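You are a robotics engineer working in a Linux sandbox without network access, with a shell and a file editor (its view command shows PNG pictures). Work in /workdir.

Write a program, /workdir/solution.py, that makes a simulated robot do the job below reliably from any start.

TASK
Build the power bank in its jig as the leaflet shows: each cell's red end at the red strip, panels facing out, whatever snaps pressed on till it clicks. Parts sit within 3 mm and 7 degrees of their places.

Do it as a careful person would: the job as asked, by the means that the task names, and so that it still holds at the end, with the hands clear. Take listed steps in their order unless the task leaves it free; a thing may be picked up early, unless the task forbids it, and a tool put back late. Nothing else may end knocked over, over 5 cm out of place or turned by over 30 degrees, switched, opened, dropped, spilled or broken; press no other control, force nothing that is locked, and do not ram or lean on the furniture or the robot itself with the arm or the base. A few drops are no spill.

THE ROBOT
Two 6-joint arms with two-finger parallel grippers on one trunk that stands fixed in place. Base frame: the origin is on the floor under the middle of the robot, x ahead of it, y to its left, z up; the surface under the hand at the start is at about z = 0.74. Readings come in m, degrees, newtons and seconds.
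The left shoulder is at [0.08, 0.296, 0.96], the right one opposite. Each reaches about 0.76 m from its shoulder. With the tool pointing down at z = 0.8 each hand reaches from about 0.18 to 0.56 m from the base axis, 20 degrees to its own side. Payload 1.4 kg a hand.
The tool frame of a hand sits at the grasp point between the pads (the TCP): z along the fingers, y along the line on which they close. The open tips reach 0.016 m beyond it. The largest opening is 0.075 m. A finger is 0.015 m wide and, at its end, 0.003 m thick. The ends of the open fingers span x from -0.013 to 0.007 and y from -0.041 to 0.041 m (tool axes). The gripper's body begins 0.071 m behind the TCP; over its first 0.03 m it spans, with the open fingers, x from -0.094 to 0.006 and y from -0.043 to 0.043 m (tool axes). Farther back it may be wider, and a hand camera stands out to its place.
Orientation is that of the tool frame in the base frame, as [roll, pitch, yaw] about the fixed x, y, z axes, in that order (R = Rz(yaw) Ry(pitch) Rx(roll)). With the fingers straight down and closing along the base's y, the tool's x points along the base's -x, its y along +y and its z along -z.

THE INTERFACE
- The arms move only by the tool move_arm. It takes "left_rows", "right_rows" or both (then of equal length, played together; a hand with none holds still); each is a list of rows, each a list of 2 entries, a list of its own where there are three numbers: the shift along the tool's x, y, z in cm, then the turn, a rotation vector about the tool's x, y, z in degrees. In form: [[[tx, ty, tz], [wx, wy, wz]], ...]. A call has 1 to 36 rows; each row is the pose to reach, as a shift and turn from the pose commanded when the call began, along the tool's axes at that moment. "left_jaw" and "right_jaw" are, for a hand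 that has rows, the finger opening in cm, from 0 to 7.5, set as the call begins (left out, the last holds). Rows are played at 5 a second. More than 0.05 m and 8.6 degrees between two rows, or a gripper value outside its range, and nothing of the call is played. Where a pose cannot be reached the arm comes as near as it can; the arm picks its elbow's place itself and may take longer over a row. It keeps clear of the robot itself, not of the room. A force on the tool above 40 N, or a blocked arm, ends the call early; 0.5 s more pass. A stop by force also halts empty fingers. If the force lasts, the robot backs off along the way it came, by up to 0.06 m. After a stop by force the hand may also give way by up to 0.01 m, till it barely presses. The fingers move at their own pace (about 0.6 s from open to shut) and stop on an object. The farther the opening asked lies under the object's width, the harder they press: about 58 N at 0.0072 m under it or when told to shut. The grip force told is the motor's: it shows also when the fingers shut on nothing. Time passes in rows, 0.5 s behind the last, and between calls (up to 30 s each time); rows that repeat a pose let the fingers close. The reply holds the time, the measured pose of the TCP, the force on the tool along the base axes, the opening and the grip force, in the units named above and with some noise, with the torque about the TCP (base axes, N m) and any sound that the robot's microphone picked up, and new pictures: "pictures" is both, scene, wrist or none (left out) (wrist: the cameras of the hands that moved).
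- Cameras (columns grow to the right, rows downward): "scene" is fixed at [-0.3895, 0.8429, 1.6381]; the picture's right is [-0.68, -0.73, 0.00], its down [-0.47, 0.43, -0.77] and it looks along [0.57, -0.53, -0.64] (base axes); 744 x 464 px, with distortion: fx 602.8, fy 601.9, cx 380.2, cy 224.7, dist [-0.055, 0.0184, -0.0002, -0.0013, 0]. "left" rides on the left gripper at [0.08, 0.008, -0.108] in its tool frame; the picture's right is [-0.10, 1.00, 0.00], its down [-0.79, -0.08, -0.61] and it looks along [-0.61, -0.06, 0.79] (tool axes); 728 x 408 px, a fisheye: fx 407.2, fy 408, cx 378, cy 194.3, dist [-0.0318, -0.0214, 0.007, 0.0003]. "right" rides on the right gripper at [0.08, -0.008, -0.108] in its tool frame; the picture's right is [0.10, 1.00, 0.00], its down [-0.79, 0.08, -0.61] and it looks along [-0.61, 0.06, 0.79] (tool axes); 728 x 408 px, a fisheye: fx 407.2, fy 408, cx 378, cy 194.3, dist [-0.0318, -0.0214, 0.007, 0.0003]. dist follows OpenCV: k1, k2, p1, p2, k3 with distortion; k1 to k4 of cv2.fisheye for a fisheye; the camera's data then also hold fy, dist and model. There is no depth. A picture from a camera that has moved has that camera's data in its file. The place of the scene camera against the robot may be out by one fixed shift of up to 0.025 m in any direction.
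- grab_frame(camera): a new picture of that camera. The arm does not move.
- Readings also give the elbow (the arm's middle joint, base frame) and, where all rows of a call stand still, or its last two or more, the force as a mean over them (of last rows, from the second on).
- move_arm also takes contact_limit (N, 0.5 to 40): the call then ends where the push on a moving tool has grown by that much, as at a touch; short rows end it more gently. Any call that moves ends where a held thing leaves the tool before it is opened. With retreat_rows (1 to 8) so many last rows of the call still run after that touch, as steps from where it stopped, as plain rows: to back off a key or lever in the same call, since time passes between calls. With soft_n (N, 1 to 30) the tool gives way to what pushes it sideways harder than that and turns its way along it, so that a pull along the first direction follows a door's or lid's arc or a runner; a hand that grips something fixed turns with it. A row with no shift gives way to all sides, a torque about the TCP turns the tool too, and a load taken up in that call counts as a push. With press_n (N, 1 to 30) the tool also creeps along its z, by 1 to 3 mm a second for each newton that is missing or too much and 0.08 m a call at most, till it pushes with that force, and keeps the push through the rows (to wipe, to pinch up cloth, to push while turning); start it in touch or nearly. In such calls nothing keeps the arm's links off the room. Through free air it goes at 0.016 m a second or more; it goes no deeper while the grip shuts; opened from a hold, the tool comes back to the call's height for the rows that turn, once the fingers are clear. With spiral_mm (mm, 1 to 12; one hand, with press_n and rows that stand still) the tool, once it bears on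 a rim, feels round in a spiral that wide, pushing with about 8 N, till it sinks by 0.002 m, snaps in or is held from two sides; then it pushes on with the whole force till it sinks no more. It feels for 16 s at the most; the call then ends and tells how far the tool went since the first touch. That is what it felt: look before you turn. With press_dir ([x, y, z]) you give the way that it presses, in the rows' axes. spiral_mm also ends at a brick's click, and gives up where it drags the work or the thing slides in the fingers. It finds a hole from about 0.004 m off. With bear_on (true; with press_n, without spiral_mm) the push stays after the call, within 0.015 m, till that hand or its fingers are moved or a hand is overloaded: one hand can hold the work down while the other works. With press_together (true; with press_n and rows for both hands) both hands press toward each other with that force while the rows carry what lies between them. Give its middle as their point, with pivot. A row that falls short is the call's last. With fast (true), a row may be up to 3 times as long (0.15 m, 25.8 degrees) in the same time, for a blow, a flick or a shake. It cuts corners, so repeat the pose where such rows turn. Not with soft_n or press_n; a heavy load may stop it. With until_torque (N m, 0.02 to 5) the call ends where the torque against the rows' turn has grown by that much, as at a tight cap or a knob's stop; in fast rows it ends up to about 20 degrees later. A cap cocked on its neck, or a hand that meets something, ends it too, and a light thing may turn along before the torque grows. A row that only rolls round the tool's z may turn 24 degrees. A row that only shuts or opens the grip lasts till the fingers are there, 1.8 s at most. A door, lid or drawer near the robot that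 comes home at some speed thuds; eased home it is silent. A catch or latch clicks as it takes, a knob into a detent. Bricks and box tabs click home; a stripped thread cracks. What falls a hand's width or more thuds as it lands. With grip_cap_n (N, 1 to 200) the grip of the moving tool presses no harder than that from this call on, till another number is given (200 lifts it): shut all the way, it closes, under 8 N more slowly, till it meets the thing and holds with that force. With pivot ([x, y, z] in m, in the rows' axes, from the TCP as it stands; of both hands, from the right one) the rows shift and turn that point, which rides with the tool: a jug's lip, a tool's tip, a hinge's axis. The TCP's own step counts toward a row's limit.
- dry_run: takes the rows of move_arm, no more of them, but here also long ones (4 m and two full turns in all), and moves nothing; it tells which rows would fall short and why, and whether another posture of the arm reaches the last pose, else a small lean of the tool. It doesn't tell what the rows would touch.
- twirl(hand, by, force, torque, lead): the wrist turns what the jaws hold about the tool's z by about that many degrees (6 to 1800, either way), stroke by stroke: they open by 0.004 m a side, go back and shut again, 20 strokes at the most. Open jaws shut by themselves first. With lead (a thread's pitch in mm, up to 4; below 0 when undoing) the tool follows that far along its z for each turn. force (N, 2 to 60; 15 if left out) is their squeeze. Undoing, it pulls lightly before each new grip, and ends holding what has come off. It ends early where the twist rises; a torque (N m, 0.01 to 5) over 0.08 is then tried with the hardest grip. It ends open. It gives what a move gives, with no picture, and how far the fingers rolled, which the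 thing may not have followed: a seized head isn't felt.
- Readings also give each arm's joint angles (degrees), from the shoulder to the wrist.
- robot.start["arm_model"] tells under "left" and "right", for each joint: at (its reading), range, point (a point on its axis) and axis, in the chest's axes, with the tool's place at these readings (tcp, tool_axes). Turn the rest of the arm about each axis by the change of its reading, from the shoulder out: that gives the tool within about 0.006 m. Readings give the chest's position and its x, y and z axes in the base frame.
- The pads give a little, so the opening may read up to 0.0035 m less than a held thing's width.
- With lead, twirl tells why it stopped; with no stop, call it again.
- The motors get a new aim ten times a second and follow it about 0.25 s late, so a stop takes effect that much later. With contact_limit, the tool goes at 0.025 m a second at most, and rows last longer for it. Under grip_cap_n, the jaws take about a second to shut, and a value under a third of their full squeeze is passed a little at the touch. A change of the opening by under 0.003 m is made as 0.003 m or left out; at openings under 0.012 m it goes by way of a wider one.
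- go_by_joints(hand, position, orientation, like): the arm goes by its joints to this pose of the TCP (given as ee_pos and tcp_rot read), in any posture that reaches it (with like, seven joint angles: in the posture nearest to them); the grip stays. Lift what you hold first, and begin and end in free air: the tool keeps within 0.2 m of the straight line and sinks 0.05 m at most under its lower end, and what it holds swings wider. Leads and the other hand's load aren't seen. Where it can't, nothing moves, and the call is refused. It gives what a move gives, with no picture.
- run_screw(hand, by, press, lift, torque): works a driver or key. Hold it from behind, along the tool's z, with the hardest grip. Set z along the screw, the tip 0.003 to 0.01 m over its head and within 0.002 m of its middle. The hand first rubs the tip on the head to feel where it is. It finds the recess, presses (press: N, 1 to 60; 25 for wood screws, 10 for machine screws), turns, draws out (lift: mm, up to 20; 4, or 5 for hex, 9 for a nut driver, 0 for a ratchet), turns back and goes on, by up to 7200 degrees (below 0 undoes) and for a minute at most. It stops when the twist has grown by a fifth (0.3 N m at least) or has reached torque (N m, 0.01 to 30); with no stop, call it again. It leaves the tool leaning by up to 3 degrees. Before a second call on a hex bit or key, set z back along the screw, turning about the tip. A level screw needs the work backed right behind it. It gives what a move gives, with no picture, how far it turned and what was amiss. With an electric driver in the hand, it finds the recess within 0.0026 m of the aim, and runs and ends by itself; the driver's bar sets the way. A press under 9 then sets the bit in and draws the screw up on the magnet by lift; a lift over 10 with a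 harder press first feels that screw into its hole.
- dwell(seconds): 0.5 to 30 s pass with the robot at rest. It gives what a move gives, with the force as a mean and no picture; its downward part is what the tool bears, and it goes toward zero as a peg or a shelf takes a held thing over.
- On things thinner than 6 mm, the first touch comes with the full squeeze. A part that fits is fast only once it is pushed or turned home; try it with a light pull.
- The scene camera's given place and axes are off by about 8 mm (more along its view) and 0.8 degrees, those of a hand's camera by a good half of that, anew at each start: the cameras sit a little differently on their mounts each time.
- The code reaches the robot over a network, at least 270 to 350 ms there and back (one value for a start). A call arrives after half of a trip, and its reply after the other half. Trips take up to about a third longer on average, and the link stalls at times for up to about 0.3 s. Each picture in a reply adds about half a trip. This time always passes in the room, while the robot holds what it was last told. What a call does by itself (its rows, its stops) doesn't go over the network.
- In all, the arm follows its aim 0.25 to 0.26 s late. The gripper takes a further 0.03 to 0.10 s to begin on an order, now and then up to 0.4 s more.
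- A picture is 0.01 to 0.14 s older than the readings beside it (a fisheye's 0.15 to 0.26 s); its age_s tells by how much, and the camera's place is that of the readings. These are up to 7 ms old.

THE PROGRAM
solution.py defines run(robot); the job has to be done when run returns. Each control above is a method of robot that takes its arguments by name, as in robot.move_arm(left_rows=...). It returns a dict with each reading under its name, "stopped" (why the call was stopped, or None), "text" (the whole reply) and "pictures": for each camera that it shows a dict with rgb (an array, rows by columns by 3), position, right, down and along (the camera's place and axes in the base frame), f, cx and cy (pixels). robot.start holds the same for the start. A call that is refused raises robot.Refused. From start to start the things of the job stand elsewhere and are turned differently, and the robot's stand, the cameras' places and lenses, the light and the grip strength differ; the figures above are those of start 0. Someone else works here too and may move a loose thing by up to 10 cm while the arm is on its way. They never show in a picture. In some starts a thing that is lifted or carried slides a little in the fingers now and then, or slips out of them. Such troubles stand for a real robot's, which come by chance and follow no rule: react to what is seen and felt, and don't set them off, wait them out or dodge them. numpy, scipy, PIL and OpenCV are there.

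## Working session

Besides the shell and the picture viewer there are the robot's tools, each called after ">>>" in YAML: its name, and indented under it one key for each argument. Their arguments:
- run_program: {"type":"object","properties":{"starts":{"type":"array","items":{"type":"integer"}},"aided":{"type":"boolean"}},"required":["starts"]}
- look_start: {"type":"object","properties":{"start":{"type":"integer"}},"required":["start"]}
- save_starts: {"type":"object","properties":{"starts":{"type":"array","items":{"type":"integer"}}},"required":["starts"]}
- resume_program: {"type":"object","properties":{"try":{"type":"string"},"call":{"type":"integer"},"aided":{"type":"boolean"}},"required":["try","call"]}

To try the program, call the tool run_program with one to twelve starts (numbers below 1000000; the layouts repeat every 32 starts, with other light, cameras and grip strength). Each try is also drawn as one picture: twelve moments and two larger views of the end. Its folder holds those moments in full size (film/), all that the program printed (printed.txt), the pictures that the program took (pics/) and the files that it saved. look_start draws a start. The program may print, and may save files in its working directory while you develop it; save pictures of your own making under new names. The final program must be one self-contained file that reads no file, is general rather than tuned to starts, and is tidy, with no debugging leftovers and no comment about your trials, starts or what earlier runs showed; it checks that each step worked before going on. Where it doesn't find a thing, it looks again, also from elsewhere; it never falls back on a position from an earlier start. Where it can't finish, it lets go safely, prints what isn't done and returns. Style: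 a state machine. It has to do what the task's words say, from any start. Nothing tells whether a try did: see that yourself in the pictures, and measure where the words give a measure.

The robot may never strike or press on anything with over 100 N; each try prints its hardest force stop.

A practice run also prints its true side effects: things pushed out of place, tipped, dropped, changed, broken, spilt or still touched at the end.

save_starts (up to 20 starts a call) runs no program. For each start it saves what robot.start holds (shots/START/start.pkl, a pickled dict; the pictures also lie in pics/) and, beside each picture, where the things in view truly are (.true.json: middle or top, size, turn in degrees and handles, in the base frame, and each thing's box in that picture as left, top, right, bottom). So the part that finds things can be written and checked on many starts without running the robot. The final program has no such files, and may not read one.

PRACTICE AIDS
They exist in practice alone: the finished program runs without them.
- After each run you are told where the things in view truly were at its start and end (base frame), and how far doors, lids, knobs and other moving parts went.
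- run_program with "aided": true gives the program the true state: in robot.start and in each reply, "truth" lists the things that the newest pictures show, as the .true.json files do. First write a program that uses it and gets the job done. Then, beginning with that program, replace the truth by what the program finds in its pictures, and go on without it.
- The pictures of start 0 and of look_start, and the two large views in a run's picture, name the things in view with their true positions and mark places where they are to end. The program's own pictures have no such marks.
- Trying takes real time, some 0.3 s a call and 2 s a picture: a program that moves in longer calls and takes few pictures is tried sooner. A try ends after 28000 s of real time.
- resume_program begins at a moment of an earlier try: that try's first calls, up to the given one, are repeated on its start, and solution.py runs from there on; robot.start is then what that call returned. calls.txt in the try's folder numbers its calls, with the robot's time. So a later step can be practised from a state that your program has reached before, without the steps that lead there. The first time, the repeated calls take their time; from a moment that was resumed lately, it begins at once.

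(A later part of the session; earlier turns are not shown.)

```bash
cd /workdir && cat src/a_geom.py src/b_vision.py src/c_hand.py src/d_models.py
```

```text
from dataclasses import dataclass
from itertools import product

import cv2
import numpy as np
from scipy.linalg import block_diag
from scipy.spatial import ConvexHull
from scipy.spatial.transform import Rotation

MM = 0.001
DEG = np.pi / 180
TABLE_Z = 0.74
X, Y, Z = np.eye(3)


# ---------------------------------------------------------------- rigid motions

def rot(vector):
    return cv2.Rodrigues(np.asarray(vector, float))[0]


def rotvec(R):
    return Rotation.from_matrix(R).as_rotvec()


def pose(R=None, p=(0, 0, 0)):
    T = np.eye(4)
    if R is not None:
        T[:3, :3] = R
    T[:3, 3] = p
    return T


def shift(x=0.0, y=0.0, z=0.0):
    return pose(None, (x, y, z))


def turn(axis, angle):
    return pose(rot(np.asarray(axis) * angle))


def inv(T):
    return pose(T[:3, :3].T, -T[:3, :3].T @ T[:3, 3])


def apply(T, points):
    return np.asarray(points) @ T[:3, :3].T + T[:3, 3]


def to_twist(T):
    return np.r_[T[:3, 3], rotvec(T[:3, :3])]


def from_twist(v):
    return pose(rot(v[3:]), v[:3])


def skew(v):
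    return np.array([[0, -v[2], v[1]], [v[2], 0, -v[0]], [-v[1], v[0], 0.0]])


def adjoint(T):
    """Carries a small motion given in the frame T over into the frame that T is given in."""
    A = np.zeros((6, 6))
    A[:3, :3] = A[3:, 3:] = T[:3, :3]
    A[:3, 3:] = skew(T[:3, 3]) @ T[:3, :3]
    return A


def spread(mm, degrees):
    """Covariance of a pose from the deviations of its shifts and of its turns."""
    return np.diag(np.r_[np.ones(3) * mm * MM, np.ones(3) * degrees * DEG] ** 2)


def carried(cov, T):
    A = adjoint(T)
    return A @ cov @ A.T


def unit(v):
    return v / np.maximum(np.linalg.norm(v, axis=-1, keepdims=True), 1e-12)


def norm(v):
    return float(np.linalg.norm(v))


def angle_between(a, b):
    return float(np.arccos(np.clip(unit(a) @ unit(b), -1, 1)))


def heading(T):
    return float(np.arctan2(T[1, 0], T[0, 0]))


def wrap(angle):
    return (angle + np.pi) % (2 * np.pi) - np.pi


# ---------------------------------------------------------------- pictures and model fitting

OPPONENT = np.array([[0.33, 0.45, 0.22], [0.9, -0.9, 0.0], [0.35, 0.35, -0.7]], np.float32)
BACKDROP = np.array([175, 115, 70.0])


class Picture:
    """One fisheye picture of a hand's camera."""

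    def __init__(self, data):
        self.rgb = np.ascontiguousarray(data["rgb"])
        self.focal = np.array([data["f"], data["fy"]])
        self.centre = np.array([data["cx"], data["cy"]])
        self.dist = data["dist"]
        self.height, self.width = self.rgb.shape[:2]
        self.tones = self.rgb.astype(np.float32) @ OPPONENT.T
        self.hidden = np.zeros((self.height, self.width), np.uint8)

    def bend(self, angle):
        a2, k = angle * angle, self.dist
        return 1 + a2 * (k[0] + a2 * (k[1] + a2 * (k[2] + a2 * k[3])))

    def project(self, points):
        side = np.maximum(np.hypot(points[..., 0], points[..., 1]), 1e-12)
        angle = np.arctan2(side, points[..., 2])
        scale = angle * self.bend(np.minimum(angle, 1.3)) / side
        return points[..., :2] * scale[..., None] * self.focal + self.centre

    def rays(self, pixels):
        xy = (pixels - self.centre) / self.focal
        radius = np.maximum(np.hypot(xy[..., 0], xy[..., 1]), 1e-12)
        angle = radius
        for _ in range(6):
            angle = radius / self.bend(np.minimum(angle, 1.3))
        return np.concatenate([xy * (np.sin(angle) / radius)[..., None], np.cos(angle)[..., None]], -1)

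    def shows(self, pixels, border=4):
        u, v = np.round(pixels[..., 0]).astype(int), np.round(pixels[..., 1]).astype(int)
        inside = (u >= border) & (u < self.width - border) & (v >= border) & (v < self.height - border)
        return inside & (self.hidden[v.clip(0, self.height - 1), u.clip(0, self.width - 1)] == 0)

    def sample(self, image, pixels):
        pixels = pixels.astype(np.float32)
        return cv2.remap(image, pixels[..., 0], pixels[..., 1], cv2.INTER_LINEAR, borderMode=cv2.BORDER_REPLICATE)


class Shape:
    """A rigid thing made of coloured boxes (x0, x1, y0, y1, z0, z1, colour) and
    cylinders (axis, centre, radius, half length, colour), in millimetres."""

    def __init__(self, boxes=(), cylinders=(), step=2.0):
        limits = np.array([b[:6] for b in boxes], float).reshape(-1, 3, 2) * MM
        self.low, self.high = limits.min(2), limits.max(2)
        self.colours = np.array([b[6] for b in boxes], float).reshape(-1, 3)
        self.cylinders = [(a, np.array(c) * MM, r * MM, h * MM, np.array(col, float)) for a, c, r, h, col in cylinders]
        self.step = step * MM
        points, tangents = [], []
        for low, high in zip(self.low, self.high):
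            for a in range(3):
                along = self.stations(low[a], high[a])
                b, c = (a + 1) % 3, (a + 2) % 3
                for vb in {low[b], high[b]} if high[b] - low[b] > 0.1 * MM else {high[b]}:
                    for vc in {low[c], high[c]} if high[c] - low[c] > 0.1 * MM else {high[c]}:
                        p = np.zeros((len(along), 3))
                        p[:, a], p[:, b], p[:, c] = along, vb, vc
                        points.append(p)
                        tangents.append(np.tile(np.eye(3)[a], (len(along), 1)))
        for a, centre, radius, half, _ in self.cylinders:
            u, v, w = np.roll(np.eye(3), -a - 1, 0)
            phi = np.linspace(0, 2 * np.pi, max(12, int(2 * np.pi * radius / self.step)), endpoint=False)[:, None]
            for end in (-half, half) if half > 0.1 * MM else (half,):
                points.append(centre + end * w + radius * (np.cos(phi) * u + np.sin(phi) * v))
                tangents.append(np.cos(phi) * v - np.sin(phi) * u)
        self.points, self.tangents = np.vstack(points), np.vstack(tangents)
        self.bounds = np.array([self.points.min(0), self.points.max(0)])
        self.corners = np.array(np.meshgrid(*self.bounds.T)).reshape(3, -1).T

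    def stations(self, start, end):
        if end - start < 1.8 * MM:
            return np.zeros(0)
        count = max(1, int(round((end - start) / self.step)))
        return start + (np.arange(count) + 0.5) * (end - start) / count

    def edges(self, eye):
        """Points and tangents of all edges, with the outlines of the cylinders as seen from the eye."""
        points, tangents = [self.points], [self.tangents]
        for a, centre, radius, half, _ in self.cylinders:
            w = np.eye(3)[a]
            out = (eye - centre) * (1 - w)
            along = self.stations(-half, half)[:, None]
            if norm(out) > radius:
                c = radius / norm(out)
                for side in (-1, 1):
                    rim = c * unit(out) + side * np.sqrt(1 - c * c) * np.cross(w, unit(out))
                    points.append(centre + radius * rim + along * w)
                    tangents.append(np.tile(w, (len(along), 1)))
        return np.vstack(points), np.vstack(tangents)

    def distance(self, points):
        """A lower bound on each point's distance from the shape; negative inside it."""
        gap = np.full(points.shape[:-1], np.inf)
        for low, high in zip(self.low, self.high):
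            gap = np.minimum(gap, np.maximum(low - points, points - high).max(-1))
        for a, centre, radius, half, _ in self.cylinders:
            offset = points - centre
            gap = np.minimum(gap, np.maximum(np.linalg.norm(np.delete(offset, a, -1), axis=-1) - radius,
                                             np.abs(offset[..., a]) - half))
        return gap

    def cast(self, eye, rays):
        """Distance, colour and surface normal where each ray first meets the shape."""
        count = len(rays)
        depth, colour, normal = np.full(count, np.inf), np.zeros((count, 3)), np.zeros((count, 3))
        slope = 1 / np.where(np.abs(rays) < 1e-9, 1e-9, rays)
        t0, t1 = (self.bounds[0] - MM - eye) * slope, (self.bounds[1] + MM - eye) * slope
        near = np.flatnonzero(np.minimum(t0, t1).max(1) <= np.maximum(t0, t1).min(1))
        if len(self.low) and len(near):
            s = slope[near].astype(np.float32)
            lo, hi = (self.low - eye).astype(np.float32), (self.high - eye).astype(np.float32)
            enter, leave = np.float32(0), np.float32(np.inf)
            for a in range(3):
                t0, t1 = s[:, a, None] * lo[:, a], s[:, a, None] * hi[:, a]
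                enter, leave = np.maximum(enter, np.minimum(t0, t1)), np.minimum(leave, np.maximum(t0, t1))
            enter[(enter > leave) | (enter <= 0)] = np.inf
            box = enter.argmin(1)
            depth[near], colour[near] = enter[np.arange(len(near)), box], self.colours[box]
            face = np.minimum(s * lo[box], s * hi[box]).argmax(1)
            normal[near, face] = -np.sign(rays[near, face])
        for a, centre, radius, half, paint in self.cylinders if len(near) else ():
            w = np.eye(3)[a]
            o, d = (eye - centre) * (1 - w), rays[near] * (1 - w)
            qa, qb = np.maximum((d * d).sum(1), 1e-12), d @ o
            disc = qb * qb - qa * (o @ o - radius * radius)
            root = np.sqrt(np.maximum(disc, 0))
            side_in, side_out = (-qb - root) / qa, (-qb + root) / qa
            t0, t1 = (centre[a] - half - eye[a]) * slope[near, a], (centre[a] + half - eye[a]) * slope[near, a]
            t = np.maximum(side_in, np.minimum(t0, t1))
            hit = (disc > 0) & (t <= np.minimum(side_out, np.maximum(t0, t1))) & (t > 0) & (t < depth[near])
            facing = np.where((t > side_in)[:, None], -np.sign(slope[near, a, None]) * w, (o + t[:, None] * d) / radius)
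            depth[near[hit]], colour[near[hit]], normal[near[hit]] = t[hit], paint, facing[hit]
        return depth, colour, normal


def render(bodies, rays, up):
    """Distance, expected colour and body number along rays; bodies are (shape, pose in the camera)."""
    depth, colour, owner = np.full(len(rays), np.inf), np.tile(BACKDROP, (len(rays), 1)), np.full(len(rays), -1)
    for number, (shape, T) in enumerate(bodies):
        t, paint, normal = shape.cast(inv(T)[:3, 3], rays @ T[:3, :3])
        hit = t < depth
        light = 0.6 + 0.4 * np.maximum(normal[hit] @ (up @ T[:3, :3]), -0.3)
        depth[hit], colour[hit], owner[hit] = t[hit], paint[hit] * light[:, None], number
    return depth, colour, owner


class Edges:
    """Model edges in a picture: where they should be, and how they move with the model's pose."""

    def __init__(self, picture, T, points, tangents):
        seen = apply(T, points)
        self.points, self.seen, self.pixels = points, seen, picture.project(seen)
        step = 1e-5
        grad = np.stack([picture.project(seen + step * T[:3, a]) - self.pixels for a in range(3)], -1) / step
        self.along = unit(np.einsum("nij,nj->ni", grad, tangents))
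        self.across = self.along[:, ::-1] * [-1, 1]
        gain = np.einsum("ni,nij->nj", self.across, grad)
        self.jacobian = np.hstack([gain, np.cross(points, gain)])
        self.contrast = np.zeros((len(points), 3))

    def keep(self, chosen):
        for name, value in vars(self).items():
            setattr(self, name, value[chosen])
        return self

    def search(self, picture, reach):
        """Offsets (pixels) and merits of the three best colour steps across each edge."""
        offsets = np.arange(-reach - 2, reach + 2.1, 0.5)
        line = self.pixels[:, None] + offsets[:, None] * self.across[:, None]
        profile = sum(picture.sample(picture.tones, line + s * self.along[:, None]) for s in (-1.4, 0, 1.4)) / 3
        slope = (profile[:, 3:-1] - profile[:, 1:-3]) / 2 + (profile[:, 4:] - profile[:, :-4]) / 4
        response = np.einsum("nkc,nc->nk", slope, unit(self.contrast))
        before, here, after = response[:, :-2], response[:, 1:-1], response[:, 2:]
        agreement = here / np.maximum(np.linalg.norm(slope[:, 1:-1], axis=2), 1e-6)
        faint = 2.0 + 0.07 * np.linalg.norm(self.contrast, axis=1)[:, None]
        merit = here * here / (here * here + faint * faint) * agreement * agreement
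        merit *= (here > before) & (here >= after) & (here > 1.5) & picture.shows(line[:, 3:-3], 2)
        best = np.argsort(-merit, 1)[:, :3]
        fine = 0.25 * (after - before) / np.maximum(2 * here - before - after, 1e-6)
        return np.take_along_axis(offsets[3:-3] + fine.clip(-0.5, 0.5), best, 1), np.take_along_axis(merit, best, 1)


def visible_edges(picture, shape, T, up, others=(), limit=900):
    """The edges of a shape at the pose T (in the camera) that the picture should show."""
    points, tangents = shape.edges(inv(T)[:3, 3])
    seen = apply(T, points)
    chosen = picture.shows(picture.project(seen)) & (np.abs((unit(seen) * (tangents @ T[:3, :3].T)).sum(1)) < 0.95)
    points, tangents, seen = points[chosen], tangents[chosen], seen[chosen]
    bodies = [(shape, T)] + list(others)
    clear = render(bodies, unit(seen), up)[0] > np.linalg.norm(seen, axis=1) - 0.4 * MM
    edges = Edges(picture, T, points[clear], tangents[clear])
    sides = [render(bodies, picture.rays(edges.pixels + s * edges.across), up) for s in (-1.6, -0.3, 0.3, 1.6)]
    edges.contrast = (sides[2][1] - sides[1][1]) @ OPPONENT.T
    wide = (sides[3][1] - sides[0][1]) @ OPPONENT.T
    strength = np.linalg.norm(edges.contrast, axis=1)
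    lone = np.linalg.norm(wide - edges.contrast, axis=1) < 0.6 * strength
    own = (sides[1][2] == 0) | (sides[2][2] == 0)
    good = np.flatnonzero((strength > 14) & lone & own)
    return edges.keep(good[np.linspace(0, len(good) - 1, min(limit, len(good))).astype(int)])


def align(jacobian, offsets, merits, information, pull, start, widths):
    """The small motion that best lays the edges on the steps found, held by a Gaussian prior."""
    motion = start
    for width in widths:
        miss = offsets - (jacobian @ motion)[:, None]
        likeness = merits * np.exp(-0.5 * (miss / width) ** 2)
        share = likeness / (likeness.sum(1, keepdims=True) + 0.08)
        noise = max(1.0, 1.5 * width) ** 2
        hessian = information + (jacobian.T * (share.sum(1) / noise)) @ jacobian
        motion = np.linalg.solve(hessian, information @ pull + jacobian.T @ (share * offsets).sum(1) / noise)
    miss = offsets - (jacobian @ motion)[:, None]
    match = (merits * np.exp(-0.5 * (miss / 0.9) ** 2)).max(1)
    return motion, hessian, match


class Fit:
    """A fitted pose in the camera, its covariance in its own frame, and how well the picture bears it out."""

    def __init__(self, T, cov, score=0.0, count=0, cost=0.0):
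        self.T, self.cov, self.score, self.count, self.cost = T, cov, score, count, cost

    @property
    def merit(self):
        return self.score * self.count / (self.count + 12) - 0.004 * self.cost


def fit_edges(picture, edges_at, prior, cov, rivals=3):
    """Finds the pose near the prior at which the edges given by edges_at(pose) match the picture."""
    information = np.linalg.inv(cov)
    edges = edges_at(prior)
    if len(edges.points) < 8:
        return Fit(prior, cov)
    blur = np.sqrt(np.einsum("ni,ij,nj->n", edges.jacobian, cov, edges.jacobian))
    reach = int(np.clip(3 * np.percentile(blur, 80) + 3, 5, 45))
    offsets, merits = edges.search(picture, reach)
    few = np.linspace(0, len(offsets) - 1, min(len(offsets), 200)).astype(int)
    width = max(1.5, reach / 10)
    grid = np.arange(-reach - 1, reach + 2)
    table = (merits[few, :, None] * np.exp(-0.5 * ((offsets[few, :, None] - grid) / width) ** 2)).max(1)
    draws = np.random.default_rng(0).normal(size=(3000, 6)) * np.linspace(0, 1.5, 3000)[:, None] ** 0.3
    motions = draws @ np.linalg.cholesky(cov).T
    moved = motions @ edges.jacobian[few].T
    votes = table[np.arange(len(few)), np.round(moved + reach + 1).astype(int).clip(0, len(grid) - 1)].mean(1)
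    votes -= 0.002 * (draws * draws).sum(1)
    trials = []
    for _ in range(8):
        top = votes.argmax()
        motion, _, match = align(edges.jacobian[few], offsets[few], merits[few], information, np.zeros(6),
                                 motions[top], (1.5 * width, width, width, 1.3, 1.0))
        trials.append((match.mean() - 0.002 * motion @ information @ motion, motion))
        votes[np.abs(moved - moved[top]).mean(1) < 1.2 * width] = -np.inf
    fits, tried = [], []
    trials.sort(key=lambda trial: -trial[0])
    for vote, motion in trials:
        fresh = all(np.abs(edges.jacobian @ (motion - other)).mean() > 1.2 for other in tried)
        if fresh and len(tried) < rivals and vote > trials[0][0] - 0.12:
            tried.append(motion)
            fits.append(refine_edges(picture, edges_at, prior, cov, prior @ from_twist(motion)))
    return max(fits, key=lambda f: f.merit)


def refine_edges(picture, edges_at, prior, cov, T):
    information = np.linalg.inv(cov)
    fit = Fit(prior, cov)
    for reach, widths in ((6, (2.5, 1.8, 1.3, 1.0)), (4, (1.3, 1.0, 0.8, 0.8)), (4, (1.0, 0.8, 0.8))):
        edges = edges_at(T)
        if len(edges.points) < 8:
            return Fit(prior, cov)
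        offsets, merits = edges.search(picture, reach)
        motion, hessian, match = align(edges.jacobian, offsets, merits, information, to_twist(inv(T) @ prior),
                                       np.zeros(6), widths)
        T = T @ from_twist(motion)
        away = to_twist(inv(prior) @ T)
        weight = np.minimum(np.linalg.norm(edges.contrast, axis=1), 70)
        fit = Fit(T, np.linalg.inv(hessian), match @ weight / weight.sum(), len(match), away @ information @ away)
        if reach == 4 and np.abs(edges.jacobian @ motion).mean() < 0.25:
            break
    return fit


def fit_shape(picture, shape, prior, cov, up, others=(), rivals=3):
    """Fits a shape to a picture; the other bodies, given as they lie about the prior, move along with it."""
    def edges_at(T):
        return visible_edges(picture, shape, T, up, [(other, T @ inv(prior) @ at) for other, at in others])

    return fit_edges(picture, edges_at, prior, cov, rivals)


def along_ray(T, mm):
    """Covariance of a pose T in the camera that is in doubt only in its distance."""
    ray = np.r_[unit(T[:3, 3]) @ T[:3, :3], np.zeros(3)]
    return np.outer(ray, ray) * (mm * MM) ** 2


# ---------------------------------------------------------------- the hand as its camera sees it

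SIDE = {"left": 1, "right": -1}
TIP = 16 * MM
# Outlines of a finger in the tool's axes (mm); y counts outward from the pad.
FINGER_OUTER = np.array([(6.6, 3.1, 13.8), (6.6, 4.45, 5.8), (6.4, 6.45, -4.4), (7.0, 7.6, -13.3), (6.6, 12.85, -24.2),
                         (6.7, 16.8, -34.2), (6.6, 21.0, -43.8), (6.3, 24.3, -51.5)]) * MM
FINGER_BACK = np.array([(-5.2, 0, 15.0), (-16.9, 0, 2.0), (-26.0, 0.1, -11.3), (-38.8, 0.1, -32.0)]) * MM
FINGER_SOLE = np.array([(4.0, 0, 15.7), (-3.0, 0, 15.7)]) * MM
FINGER_END = np.array([(6.1, 0.6, 15.7), (6.1, 1.8, 15.9)]) * MM
FINGER_SLIDE = np.array([(7.3, -32, -63.7), (7.3, -12, -63.7)]) * MM


def nominal_mount(hand):
    s = SIDE[hand]
    u, _, v = np.linalg.svd([[-0.0975 * s, -0.787, -0.609], [0.9952, -0.0772 * s, -0.0596 * s], [0, -0.612, 0.791]])
    return pose(u @ v, (0.08, 0.008 * s, -0.108))


def on_finger(points, side, opening):
    return (np.asarray(points) + [0, opening / 2, 0]) * [1, side, 1]


def finger_edges(picture, T, hand, opening):
    lines = [(FINGER_SLIDE, SIDE[hand], -1)]
    for side in (-1, 1):
        lines += [(FINGER_OUTER, side, -1), (FINGER_END, side, -1)]
        if opening > 0.04:
            lines += [(FINGER_BACK, side, 1), (FINGER_SOLE, side, 1)]
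    points, tangents, signs = [], [], []
    for line, side, sign in lines[opening < 0.04:]:
        corners = on_finger(line, side, opening)
        for a, b in zip(corners, corners[1:]):
            count = max(3, int(norm(b - a) / (1.5 * MM)))
            points += [a + (b - a) * (i + 0.5) / count for i in range(count)]
            tangents += [unit(b - a)] * count
            signs += [sign * side] * count
    edges = Edges(picture, T, np.array(points), np.array(tangents))
    edges.contrast = np.outer(signs, OPPONENT @ [110.0, 60.0, 25.0])
    return edges.keep(picture.shows(edges.pixels))


def hide_fingers(picture, T, hand, opening):
    """Marks the pixels that the fingers and their slides cover; T is the tool's pose in the camera."""
    mask = np.zeros_like(picture.hidden)
    base = np.array([(7, 26.5, -54), (7, 26.5, -72), (-30, 26.5, -75), (-60, 0, -72), (7, 0, -72)]) * MM
    sole = np.array([(6.8, 0, 16), (6.8, 2.6, 16), (-5, 2.6, 16)]) * MM
    blocks = []
    for side in (-1, 1):
        rings = np.vstack([sole, FINGER_BACK[:2], FINGER_OUTER[:4], [(0.0066, 0, -0.0133)], FINGER_BACK[2:3]])
        shank = np.vstack([FINGER_OUTER[3:], [(0.0066, 0, -0.0133)], FINGER_BACK[2:], base])
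        blocks += [on_finger(rings[:7], side, opening), on_finger(rings[4:], side, opening), on_finger(shank, side, opening)]
    slide = np.array([(7.5, y, z) for y in (-36, 26) for z in (-63, -90)]) * MM
    rail = np.array([(x, y, z) for x, z in ((-1, -71), (7, -100)) for y in (-45, 45)]) * MM
    for block in blocks + [on_finger(slide, SIDE[hand], opening), rail]:
        lines = block[:, None, None] + np.linspace(0, 1, 5)[:, None] * (block[None, :, None] - block[:, None, None])
        pixels = picture.project(apply(T, lines.reshape(-1, 3)))
        cv2.fillConvexPoly(mask, cv2.convexHull(np.round(pixels).astype(np.int32)), 1)
    picture.hidden = cv2.dilate(mask, cv2.getStructuringElement(cv2.MORPH_ELLIPSE, (5, 5)))


def find_mount(hand, pictures):
    """The camera's true pose on the tool, from pictures of the fingers at given openings."""
    nominal = nominal_mount(hand)
    T, cov = inv(nominal), carried(spread([3.5, 3.5, 6], 0.35), nominal)
    for picture, opening in pictures:
        fit = fit_edges(picture, lambda at: finger_edges(picture, at, hand, opening), T, cov)
        T, cov = fit.T, fit.cov
    return inv(T), fit.score


# ---------------------------------------------------------------- what the things look like (mm)
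# All frames are turned like the housing's: x toward its port end, y toward its red side, z up.

GREY, FLOOR, METAL = (150, 152, 152), (122, 124, 124), (135, 126, 120)
WOOD, DARK_WOOD, PEG = (190, 140, 80), (125, 85, 48), (100, 65, 35)
RED, BLACK, WHITE, ORANGE = (185, 32, 26), (46, 44, 42), (208, 198, 185), (220, 100, 15)
GREEN, DARK_GREEN, YELLOW, BLUE, BRASS = (55, 160, 85), (25, 115, 55), (205, 175, 20), (40, 80, 140), (205, 160, 95)
SCREEN, LAMP_RIM = (25, 30, 40), (140, 135, 130)
BOTH = (-1, 1)
BAY, PITCH = -18.0, 22.17
BAYS = [BAY + (i - 2.5) * PITCH for i in range(6)]


def jig_shape():
    boxes = [(-119, 119, -53.9, 53.9, 0, 6, DARK_WOOD)]
    for s in BOTH:
        for e in BOTH:
            boxes += [(109.7 * e, 119.8 * e, 22.1 * s, 52.1 * s, 6, 13.2, DARK_WOOD),
                      (75.2 * e, 109.7 * e, 41.7 * s, 52.1 * s, 6, 13.2, DARK_WOOD)]
    return Shape(boxes)


def housing_shape():
    """Its origin lies on the table under its middle."""
    boxes, pins = [(-108, 108, -40, 40, 6, 9, FLOOR)], []
    boxes += [(BAY + i * PITCH - 1.3, BAY + i * PITCH + 1.3, -32.5, 32.5, 9, 17.6, GREY) for i in range(-3, 4)]
    for s in BOTH:
        boxes += [(BAY - 3 * PITCH, BAY + 3 * PITCH, 22 * s, 31 * s, 9, 9.05, RED if s > 0 else BLACK),
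                  (-108, 108, 37.05 * s, 40.05 * s, 6, 19.9, GREY), (63.5, 95.5, 15 * s, 24 * s, 9, 12.95, GREY)]
        pins.append((2, (71, 19.3 * s, 15.1), 1.6, 2.15, GREY))
        for e in BOTH:
            post, stop = BAY + 74 * e, BAY + 72 * e
            pins.append((2, (post, 16 * s, 29.6), 1.8, 1.9, GREY))
            boxes += [(post - 4, post + 4, 10 * s, 22 * s, 9, 27.7, GREY),
                      (stop - 1.35, stop + 1.35, 30.2 * s, 37.05 * s, 9, 17.5, GREY),
                      (106 * e, 108 * e, 26 * s, 37.05 * s, 9, 19.7, GREY),
                      (98.1 * e, 100.8 * e, 26 * s, 37.05 * s, 9, 19.7, GREY),
                      (100.8 * e, 106 * e, 30.6 * s, 37.05 * s, 9, 19.7, GREY)]
    return Shape(boxes, pins)


def cell_tray_shape():
    """Its origin lies on the table under the red strip's holder."""
    boxes = [(-139.3, 139.3, -161, 28.1, 0, 8, WOOD)]
    for s in BOTH:
        for e in BOTH:
            boxes += [(48.2 * e, 62 * e, y + 2.4 * s, y + 10.3 * s, 8, 14.1, DARK_WOOD) for y in (0, -46)]
            for x in np.arange(-120, 121, 48) + 8.2 * s:
                boxes.append((x - 1.8, x + 1.8, 16.3 * e - 120, 27.7 * e - 120, 8, 11.2, PEG))
    return Shape(boxes)


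def part_tray_shape():
    """Its origin lies on the table under the circuit board's holder."""
    boxes = [(-134.6, 144.4, -41, 148.3, 0, 8, WOOD)]
    for s in BOTH:
        boxes += [(5 + 45.2 * s, 5 + 54.9 * s, 61.7, 136.4, 8, 15.7, DARK_WOOD), (-10, 10, 7 * s, 15 * s, 8, 15.7, DARK_WOOD)]
        boxes += [(x + 2.7 * s, x + 10.5 * s, 16.1 * e, 27.9 * e, 8, 14.1, DARK_WOOD) for x in (-115, -65) for e in BOTH]
    return Shape(boxes)


def strip_shape(colour):
    pads = [(x - BAY - 4.5, x - BAY + 4.5, -1.85, 1.85, -5.2, 6.4, BRASS) for x in BAYS]
    return Shape([(-70, 70, -1.62, 1.62, -8.6, 8.6, colour)] + pads)


def cell_shape():
    return Shape(cylinders=[(1, (0, -4.95, 0), 8.9, 27.55, GREEN), (1, (0, 27.55, 0), 8.9, 4.95, RED),
                            (1, (0, -32.5, 0), 7, 0.05, (170, 130, 90)), (1, (0, 32.5, 0), 4.2, 0.05, (150, 110, 75))])


def board_shape():
    boxes = [(-17, 17, -24, 24, -5, -3.6, DARK_GREEN), (-14.8, -3.2, -12.9, 12.9, -3.6, -0.6, BLACK)]
    boxes += [(2.8, 17, 2.25 * s, 16.7 * s, -3.6, 4.9, METAL) for s in BOTH]
    return Shape(boxes, [(2, (-9, 19.5 * s, -3.6), 2.46, 0.05, (110, 85, 60)) for s in BOTH], step=1.5)


def display_shape():
    return Shape([(-7, 7, -13.5, 13.5, -6.9, 6.9, WHITE), (-5.65, 5.65, -12.1, 12.1, 6.9, 6.95, SCREEN)], step=1)


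def lamp_panel_shape():
    lamps = [(0, (-out, y, 0), radius, 0.05, colour) for y in (-15.2, 0, 15.2)
             for out, radius, colour in ((1.8, 6.4, LAMP_RIM), (1.85, 3.1, YELLOW))]
    return Shape([(-1.8, 1.8, -30, 30, -12.1, 12.1, WHITE)], lamps, step=1.5)


def port_panel_shape():
    ports = [(1.8, 1.85, 3.4 * s, 15.6 * s, -6.3, -0.5, BLACK) for s in BOTH]
    return Shape([(-1.8, 1.8, -30, 30, -12.1, 12.1, ORANGE)] + ports, step=1.5)


def bar_shape():
    return Shape([(-80, 80, -6, 6, -2.5, 2.5, YELLOW)], [(2, (74.1 * s, 0, 2.5), 2.47, 0.05, (85, 70, 25)) for s in BOTH])


def lid_shape():
    boxes = [(-108, 108, -39.8, 39.8, -22, -6, BLUE), (-47.2, 47.2, -6.7, 6.7, 10.4, 19.2, BLACK),
             (62, 80, -15.4, 15.4, -6, -5.95, BLACK)]
    boxes += [(37.3 * s, 47.5 * s, -5.5, 5.5, -6, 10.4, BLUE) for s in BOTH]
    return Shape(boxes, [(2, (-78.2, 0, -3.3), 2.5, 2.7, WHITE)])


def button_shape():
    return Shape(cylinders=[(2, (0, 0, 0), 7.5, 5.35, RED)], step=1)
```

```bash
cd /workdir && cat src/e_kinematics.py src/f_arm.py src/g_parts.py
```

```text
# ---------------------------------------------------------------- the arms' geometry

SHOULDER, UPPER_ARM, FOREARM, ELBOW_OFFSET, WRIST, HAND, TCP_OFFSET = 0.02, 0.264, 0.245, 0.06, 0.074, 0.1663, 0.0443
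JOINT_LOW = np.array([-140, -88, 24, -88, -88, -118]) * DEG
JOINT_HIGH = np.array([140, 118, 175, 88, 88, 118]) * DEG
STIFFNESS = np.array([80, 78, 78, 11, 10, 10.0])
LINKS = [(Z, SHOULDER * X), (Y, UPPER_ARM * Z), (Y, FOREARM * Z - ELBOW_OFFSET * X), (Y, WRIST * Z), (X, 0 * Z),
         (Z, TCP_OFFSET * X + HAND * Z)]
LINK_WEIGHTS = np.array([0, 14.7, 9.8, 4.4, 3.9, 6.9])
DOWN = np.diag([-1.0, 1, -1])


def pointing(yaw, pitch=0.0, roll=0.0):
    """A tool's orientation (degrees): fingers down and camera toward the robot, then leant outward and turned."""
    return rot(Z * yaw * DEG) @ rot(-Y * pitch * DEG) @ rot(X * roll * DEG) @ DOWN


def chain(q):
    """The tool's pose, and each joint's place and axis, as seen from the arm's base."""
    R, p, places, axes = np.eye(3), np.zeros(3), [], []
    for (axis, link), angle in zip(LINKS, q):
        places.append(p)
        axes.append(R @ axis)
        R = R @ rot(axis * angle)
        p = p + R @ link
    return pose(R, p), np.array(places), np.array(axes)


def gravity_torques(q):
    T, places, axes = chain(q)
    centres = np.vstack([(places[:4] + places[1:5]) / 2, places[5] + 0.02 * T[:3, 2], places[5] + T[:3, :3] @ [0.02, 0, 0.06]])
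    moments = np.cumsum((centres * LINK_WEIGHTS[:, None])[::-1], 0)[::-1] - places * np.cumsum(LINK_WEIGHTS[::-1])[::-1, None]
    return axes[:, 1] * moments[:, 0] - axes[:, 0] * moments[:, 1]


def solve_joints(T):
    """Joint angles for one pose or an array of them; beyond reach the elbow's angle falls below its range."""
    R = T[..., :3, :3]
    wrist = T[..., :3, 3] - R @ LINKS[5][1]
    swing = np.arctan2(wrist[..., 1], wrist[..., 0])
    c, s = np.cos(swing)[..., None], np.sin(swing)[..., None]
    outward, sideways, upward = c * R[..., 0, :] + s * R[..., 1, :], c * R[..., 1, :] - s * R[..., 0, :], R[..., 2, :]
    lean = -np.arcsin(sideways[..., 2].clip(-1, 1))
    slope = np.arctan2(outward[..., 2], upward[..., 2]) % (2 * np.pi)
    spin = np.arctan2(sideways[..., 0], sideways[..., 1])
    out = np.hypot(wrist[..., 0], wrist[..., 1]) - SHOULDER - WRIST * np.sin(slope)
    rise = wrist[..., 2] - WRIST * np.cos(slope)
    forearm = np.hypot(FOREARM, ELBOW_OFFSET)
    bend = np.arccos(((out ** 2 + rise ** 2 - UPPER_ARM ** 2 - forearm ** 2) / (2 * UPPER_ARM * forearm)).clip(-1, 1))
    shoulder = np.arctan2(out, rise) - np.arctan2(forearm * np.sin(bend), UPPER_ARM + forearm * np.cos(bend))
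    elbow = bend + np.arctan2(ELBOW_OFFSET, FOREARM)
    return np.stack([swing, shoulder, elbow, slope - shoulder - elbow, lean, spin], -1)


def leeway(q):
    """How far the joints are from their limits."""
    return np.minimum(q - JOINT_LOW, JOINT_HIGH - q).min(-1)


# An arm's errors: six joint offsets, three links' sag per newton metre, and its base's tilt and shift.
USUAL_ERRORS = np.r_[np.array([0, 0, -1.1, -0.2, 0, 0, 0.06, 0.3, 0.5, 0, -1]) * DEG, np.zeros(3)]
ERROR_SPREAD = np.r_[np.array([0.6, 0.6, 1, 1.8, 1.8, 2.5, 0.03, 0.08, 0.15, 0.3, 0.5]) * DEG, np.full(3, 3 * MM)]
ERRORS = len(USUAL_ERRORS)


def flex(q, errors):
    """By how much the links truly lie off the motors' angles."""
    return errors[:6] + np.r_[0, errors[6:9], 0, 0] * gravity_torques(q)


def stand(errors):
    return pose(rot(np.r_[errors[9:11], 0]), errors[11:])


def error_prior():
    """Mean and covariance of an arm's errors: they turn the hand by degrees, but largely cancel at the fingertips."""
    q = solve_joints(pose(DOWN, (0.36, 0, -0.16)))

    def tip(errors):
        return (stand(errors) @ chain(q + flex(q, errors))[0])[:3, 3]

    mixing = np.eye(ERRORS)
    mixing[11:, :11] = np.transpose([tip(USUAL_ERRORS) - tip(USUAL_ERRORS + 1e-5 * step) for step in mixing[:11]]) / 1e-5
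    return USUAL_ERRORS + np.r_[np.zeros(11), chain(q)[0][:3, 3] - tip(USUAL_ERRORS)], (mixing * ERROR_SPREAD ** 2) @ mixing.T


class Arm:
    """One arm: its readings, the joint angles last commanded, and what has been learnt of its errors."""

    def __init__(self, hand, start):
        self.hand, self.side = hand, SIDE[hand]
        self.base = shift(*np.array(start["chest position"]).round(3) + [0.06, 0.3 * self.side, 0])
        self.errors = error_prior()[0]
        self.mount, self.wood = nominal_mount(hand), None
        self.holding, self.grasp = None, None
        self.read(start)
        self.aim, self.bias, self.jaw = self.q, np.zeros(6), self.opening

    def read(self, reply):
        R = Rotation.from_euler("xyz", reply[self.hand + "_tcp_rot"], degrees=True).as_matrix()
        self.q = solve_joints(inv(self.base) @ pose(R, reply[self.hand + "_ee_pos"]))
        self.opening = reply[self.hand + "_width"]

    def pose_at(self, q, errors=None):
        errors = self.errors if errors is None else errors
        return self.base @ stand(errors) @ chain(q + flex(q, errors))[0]

    def joints_for(self, T):
        q = solve_joints(inv(self.base @ stand(self.errors)) @ T)
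        return q - flex(q - flex(q, self.errors), self.errors)

    def leeway(self, T):
        """The joints' leeway at one pose or an array of them."""
        sag = np.r_[0, self.errors[6:9] * [11, 4.6, 0], 0, 0]
        return leeway(solve_joints(inv(self.base @ stand(self.errors)) @ T) - self.errors[:6] - sag)

    @property
    def pose(self):
        return self.pose_at(self.q)

    def torques(self, q, force, point):
        """The joints' torques with which a point of the hand pushes with that force."""
        _, places, axes = chain(q)
        return np.cross(axes, point - self.base[:3, 3] - places) @ force


class View(Picture):
    """A picture with the arm's state at the time."""

    def __init__(self, arm, data):
        super().__init__(data)
        self.arm, self.q, self.opening, self.hues = arm, arm.q, arm.opening, None

    def mask_fingers(self):
        hide_fingers(self, inv(self.arm.mount), self.arm.hand, self.opening)
        return self

    @property
    def camera(self):
        return self.arm.pose_at(self.q) @ self.arm.mount

    @property
    def up(self):
        return self.camera[2, :3]

    def arm_doubt(self, T, mm=1.0, degrees=0.25):
        """What the arm's unknown errors add to the covariance of a pose T in the camera."""
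        return carried(spread(mm, degrees), inv(self.arm.mount @ T))


class Sighting:
    """A fixed thing's pose in one picture."""

    def __init__(self, view, fixture, fit):
        self.arm, self.q, self.fixture, self.T = view.arm, view.q, fixture, fit.T
        self.weight = np.linalg.inv(8 * fit.cov + view.arm_doubt(fit.T, 0.7, 0.2) + along_ray(fit.T, 12 * norm(fit.T[:3, 3]) ** 2))
        self.state = self.miss = self.jacobian = None


class Survey:
    """Both arms' errors and the places of the fixed things, adjusted to all sightings so far."""

    def __init__(self, arms):
        self.arms, self.fixtures, self.sightings = list(arms), [], []
        errors, cov = error_prior()
        self.state = self.guess = np.r_[errors, errors]
        self.cov = block_diag(cov, cov)
        self.belief = np.linalg.inv(self.cov)

    def add(self, fixture):
        self.fixtures.append(fixture)
        place = np.r_[fixture.pose[:2, 3], heading(fixture.pose)]
        self.state, self.guess = np.r_[self.state, place], np.r_[self.guess, place]
        self.belief = block_diag(self.belief, np.diag(np.array([0.1, 0.1, 20 * DEG]) ** -2))
        self.adjust()

    def entries(self, thing):
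        if thing in self.arms:
            return ERRORS * self.arms.index(thing) + np.arange(ERRORS)
        return 2 * ERRORS + 3 * self.fixtures.index(thing) + np.arange(3)

    def place(self, fixture, state):
        x, y, yaw = state[self.entries(fixture)]
        return pose(rot(Z * yaw), (x, y, TABLE_Z))

    def expect(self, arm, q, fixture):
        """The fixture's pose in the camera, and how that changes with the state."""
        def seen(state):
            return inv(arm.pose_at(q, state[self.entries(arm)]) @ arm.mount) @ self.place(fixture, state)

        T, jacobian = seen(self.state), np.zeros((6, len(self.state)))
        for i in np.r_[self.entries(arm), self.entries(fixture)]:
            jacobian[:, i] = to_twist(inv(T) @ seen(self.state + 1e-5 * np.eye(len(self.state))[i])) / 1e-5
        return T, jacobian

    def prior(self, view, fixture):
        T, jacobian = self.expect(view.arm, view.q, fixture)
        return T, 2 * jacobian @ self.cov @ jacobian.T + view.arm_doubt(T, 1.5, 0.4)

    def surprise(self, view, fixture, fit):
        T, cov = self.prior(view, fixture)
        miss = to_twist(inv(T) @ fit.T)
        return miss @ np.linalg.solve(cov + 6 * fit.cov, miss)

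    def learn(self, view, fixture, fit):
        self.sightings = [s for s in self.sightings if s.q is not view.q or s.fixture is not fixture]
        self.sightings.append(Sighting(view, fixture, fit))
        self.adjust()

    def adjust(self):
        for round_ in range(6):
            hessian, pull = self.belief, self.belief @ (self.guess - self.state)
            for s in self.sightings:
                if s.state is None or len(s.state) < len(self.state) or np.abs(s.state - self.state).max() > 0.01:
                    T, s.jacobian = self.expect(s.arm, s.q, s.fixture)
                    s.state, s.miss = self.state, to_twist(inv(T) @ s.T)
                miss = s.miss - s.jacobian @ (self.state - s.state)
                trust = 1 / (1 + miss @ s.weight @ miss / 15) if round_ else 1
                hessian = hessian + trust * s.jacobian.T @ s.weight @ s.jacobian
                pull = pull + trust * s.jacobian.T @ s.weight @ miss
            self.cov = np.linalg.inv(hessian)
            self.state = self.state + self.cov @ pull
        for arm in self.arms:
            arm.errors = self.state[self.entries(arm)]
        for fixture in self.fixtures:
            fixture.pose = self.place(fixture, self.state)


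# ---------------------------------------------------------------- the parts, their seats and the ways to hold them

PAD_OUTLINE = np.array([(6.8, 16), (-5, 16), (-17, 2), (-26, -11)]) * MM
PAD = 11 * MM * Z
HALF_TURN = turn(Z, np.pi)
EITHER_WAY = (np.eye(4), HALF_TURN)


class Grasps:
    """Poses of the tool in a part's frame, each with the width that it grips and a cost."""

    def __init__(self):
        self.poses, self.widths, self.costs = np.zeros((0, 4, 4)), np.zeros(0), np.zeros(0)

    def add(self, T, width, cost):
        self.poses, self.widths = np.vstack([self.poses, [T]]), np.r_[self.widths, width * MM]
        self.costs = np.r_[self.costs, cost]

    def from_above(self, across, width, spots, down=-Z):
        """Grasps that close along `across`, at several leans. A spot (x, y, z, cost) is where the fingertips reach."""
        for y in (across, -across):
            for pitch in range(-35, 36, 7):
                R = np.column_stack([np.cross(y, down), y, down]) @ rot(-Y * pitch * DEG)
                corners = PAD_OUTLINE[:, :1] * R[:, 0] + PAD_OUTLINE[:, 1:] * R[:, 2]
                pad = R @ PAD
                pad += down * ((corners @ down).max() - pad @ down)
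                for *spot, cost in spots:
                    self.add(pose(R, np.array(spot) * MM - pad), width, cost + (pitch / 30) ** 2)
        return self

    def all_round(self, width, depths):
        """Grasps that close along y and come from any side. A depth (mm, cost) is how far the tips pass the middle."""
        for side in np.eye(4), HALF_TURN:
            for angle in np.arange(0, 360, 7.5) * DEG:
                for depth, cost in depths:
                    self.add(turn(Y, angle) @ side @ shift(-MM, 0, depth * MM - TIP), width, cost + np.sin(2 * angle) ** 2 / 2)
        return self


@dataclass(eq=False)
class Kind:
    """What the parts of one kind have in common; lengths in millimetres."""

    name: str
    shape: Shape
    hue: str                    # the colour to look for
    grasps: Grasps
    seats: list                 # in the housing
    entry: float                # how far over its seat it meets its guides
    drop: float                 # how far over its seat it may be let go
    presses: list               # where to press on its top
    rests: tuple = (np.eye(4),)  # the turns in which it may lie; the first is upright
    twins: tuple = (np.eye(4),)  # the turns that leave it as it was
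    axle: np.ndarray = None     # about which it is round
    roll: int = 25              # how far the hand may lean sideways when it takes the part
    stands: bool = True         # whether it can be put down upright on the table

    def __post_init__(self):
        self.seats = [shift(*np.array(seat) * MM) for seat in self.seats]
        self.entry, self.drop, self.presses = self.entry * MM, self.drop * MM, np.array(self.presses) * MM
        self.area = 0.25 * np.sort(self.shape.bounds[1] - self.shape.bounds[0])[[0, 2]].prod()

    def half_height(self, T):
        return -(self.shape.points @ T[2, :3]).min()

    def stances(self, T):
        """The poses that look like T and suit the grasps: a round part may be spun about its axle."""
        if self.axle is None:
            return [T]
        spins = T @ np.array([turn(self.axle, angle) for angle in np.arange(0, 360, 3) * DEG])
        if abs(T[2, :3] @ self.axle) > 0.9:
            return spins[:60:6]
        return [spins[(spins[:, 2, :3] @ np.roll(self.axle, 1)).argmax()]]


def quarter_turns(axis, quarters=(1, 2, 3)):
    return [np.eye(4)] + [turn(axis, q * np.pi / 2) for q in quarters]


def strip_kind(name, colour, hue, side):
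    grasps = Grasps().from_above(Y, 3.3, [(x, 0, 0.6, (x / 45) ** 2) for x in np.arange(-55, 56, 11)])
    return Kind(name, strip_shape(colour), hue, grasps, [(BAY, 34.8 * side, 17.6)], 11, 3.5, [(-35, 0, 8.6), (35, 0, 8.6)],
                quarter_turns(X, [1]), EITHER_WAY, roll=40, stands=False)


def panel_kind(name, shape, hue, end):
    grasps = Grasps().from_above(X, 3.6, [(0, y, 1.5, (y / 15) ** 2) for y in np.arange(-14, 15, 7)])
    return Kind(name, shape, hue, grasps, [(103.4 * end, 0, 21.1)], 10.8, 3, [(0, 0, 12.1)], quarter_turns(Y, [1, 3]),
                roll=40, stands=False)


def cell_kind():
    grasps = Grasps().from_above(X, 18, [(0, y, -4, (y / 20) ** 2) for y in np.arange(-18, 19, 6)])
    grasps.from_above(Y, 65, [(0, 0, -4, 1.5)])
    return Kind("cell", cell_shape(), "green", grasps, [(x, 0, 18) for x in BAYS], 17.3, 4.5, [(0, 0, 9)], axle=Y)


def board_kind():
    grasps = Grasps().from_above(Y, 48, [(x, 0, -7.7, (x / 10) ** 2) for x in (-6, -3, 0, 3, 6)])
    grasps.from_above(X, 34, [(0, y, -7.7, 2 + (y / 10) ** 2) for y in (-8, 0, 8)])
    return Kind("circuit board", board_shape(), "green", grasps, [(80, 0, 18)], 4.4, 1, [(-9, 0, -0.6)], quarter_turns(Y, [2]))


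def display_kind():
    grasps = Grasps().all_round(27, [(3.5, 0), (1, 0.4)])
    grasps.from_above(X, 14, [(0, y, -3, 0.3 + (y / 8) ** 2) for y in (-5, 0, 5)])
    return Kind("display", display_shape(), "pale", grasps, [(71, 0, 24.5)], 3, 1, [(0, 0, 7)], quarter_turns(Y), EITHER_WAY)


def bar_kind():
    spots = [(x, 0, z, (x / 40) ** 2 + cost) for x in np.arange(-60, 61, 10) for z, cost in ((-2.8, 0), (-1.7, 0.3))]
    return Kind("bar", bar_shape(), "yellow", Grasps().from_above(Y, 12, spots), [(BAY, 16 * s, 30.2) for s in BOTH], 3.8, 1.5,
                [(-66, 0, 2.5), (66, 0, 2.5)], twins=EITHER_WAY, roll=40)


def lid_kind():
    grasps = Grasps().from_above(Y, 13.4, [(x, 0, 4, (x / 22) ** 2) for x in np.arange(-30, 31, 10)])
    return Kind("lid", lid_shape(), "blue", grasps, [(0, 0, 42)], 13.5, 2, [(0, 0, 20)], roll=55)


def button_kind():
    grasps = Grasps().all_round(15, [(2.5, 0), (0.5, 0.4), (-1.5, 1)])
    return Kind("button", button_shape(), "red", grasps, [(-78.2, 0, 42)], 6, 1, [(0, 0, 5.4)], quarter_turns(Y, [1]),
                [turn(Z, angle * DEG) for angle in range(0, 360, 20)], axle=Z)


def kinds_in_order():
    """The kinds of parts by name, in the order of the leaflet."""
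    kinds = [strip_kind("red strip", RED, "red", 1), strip_kind("black strip", BLACK, "black", -1), cell_kind(), board_kind(),
             display_kind(), panel_kind("lamp panel", lamp_panel_shape(), "pale", -1),
             panel_kind("port panel", port_panel_shape(), "orange", 1), bar_kind(), lid_kind(), button_kind()]
    return {kind.name: kind for kind in kinds}


class Body:
    """A thing in the room; a part also has its kind and, once built in, its seat."""

    def __init__(self, shape, T, kind=None, cov=None):
        self.shape, self.pose, self.kind, self.cov = shape, T, kind, cov
        self.seat, self.anchor = None, None

    def pin(self, arm, q):
        """Notes from where the pose was taken, so that it follows what is learnt about that arm."""
        self.anchor = arm, q, inv(arm.pose_at(q)) @ self.pose

    @property
    def place(self):
        return self.pose[:3, 3]

    def distance(self, points):
        return self.shape.distance(apply(inv(self.pose), points))
```

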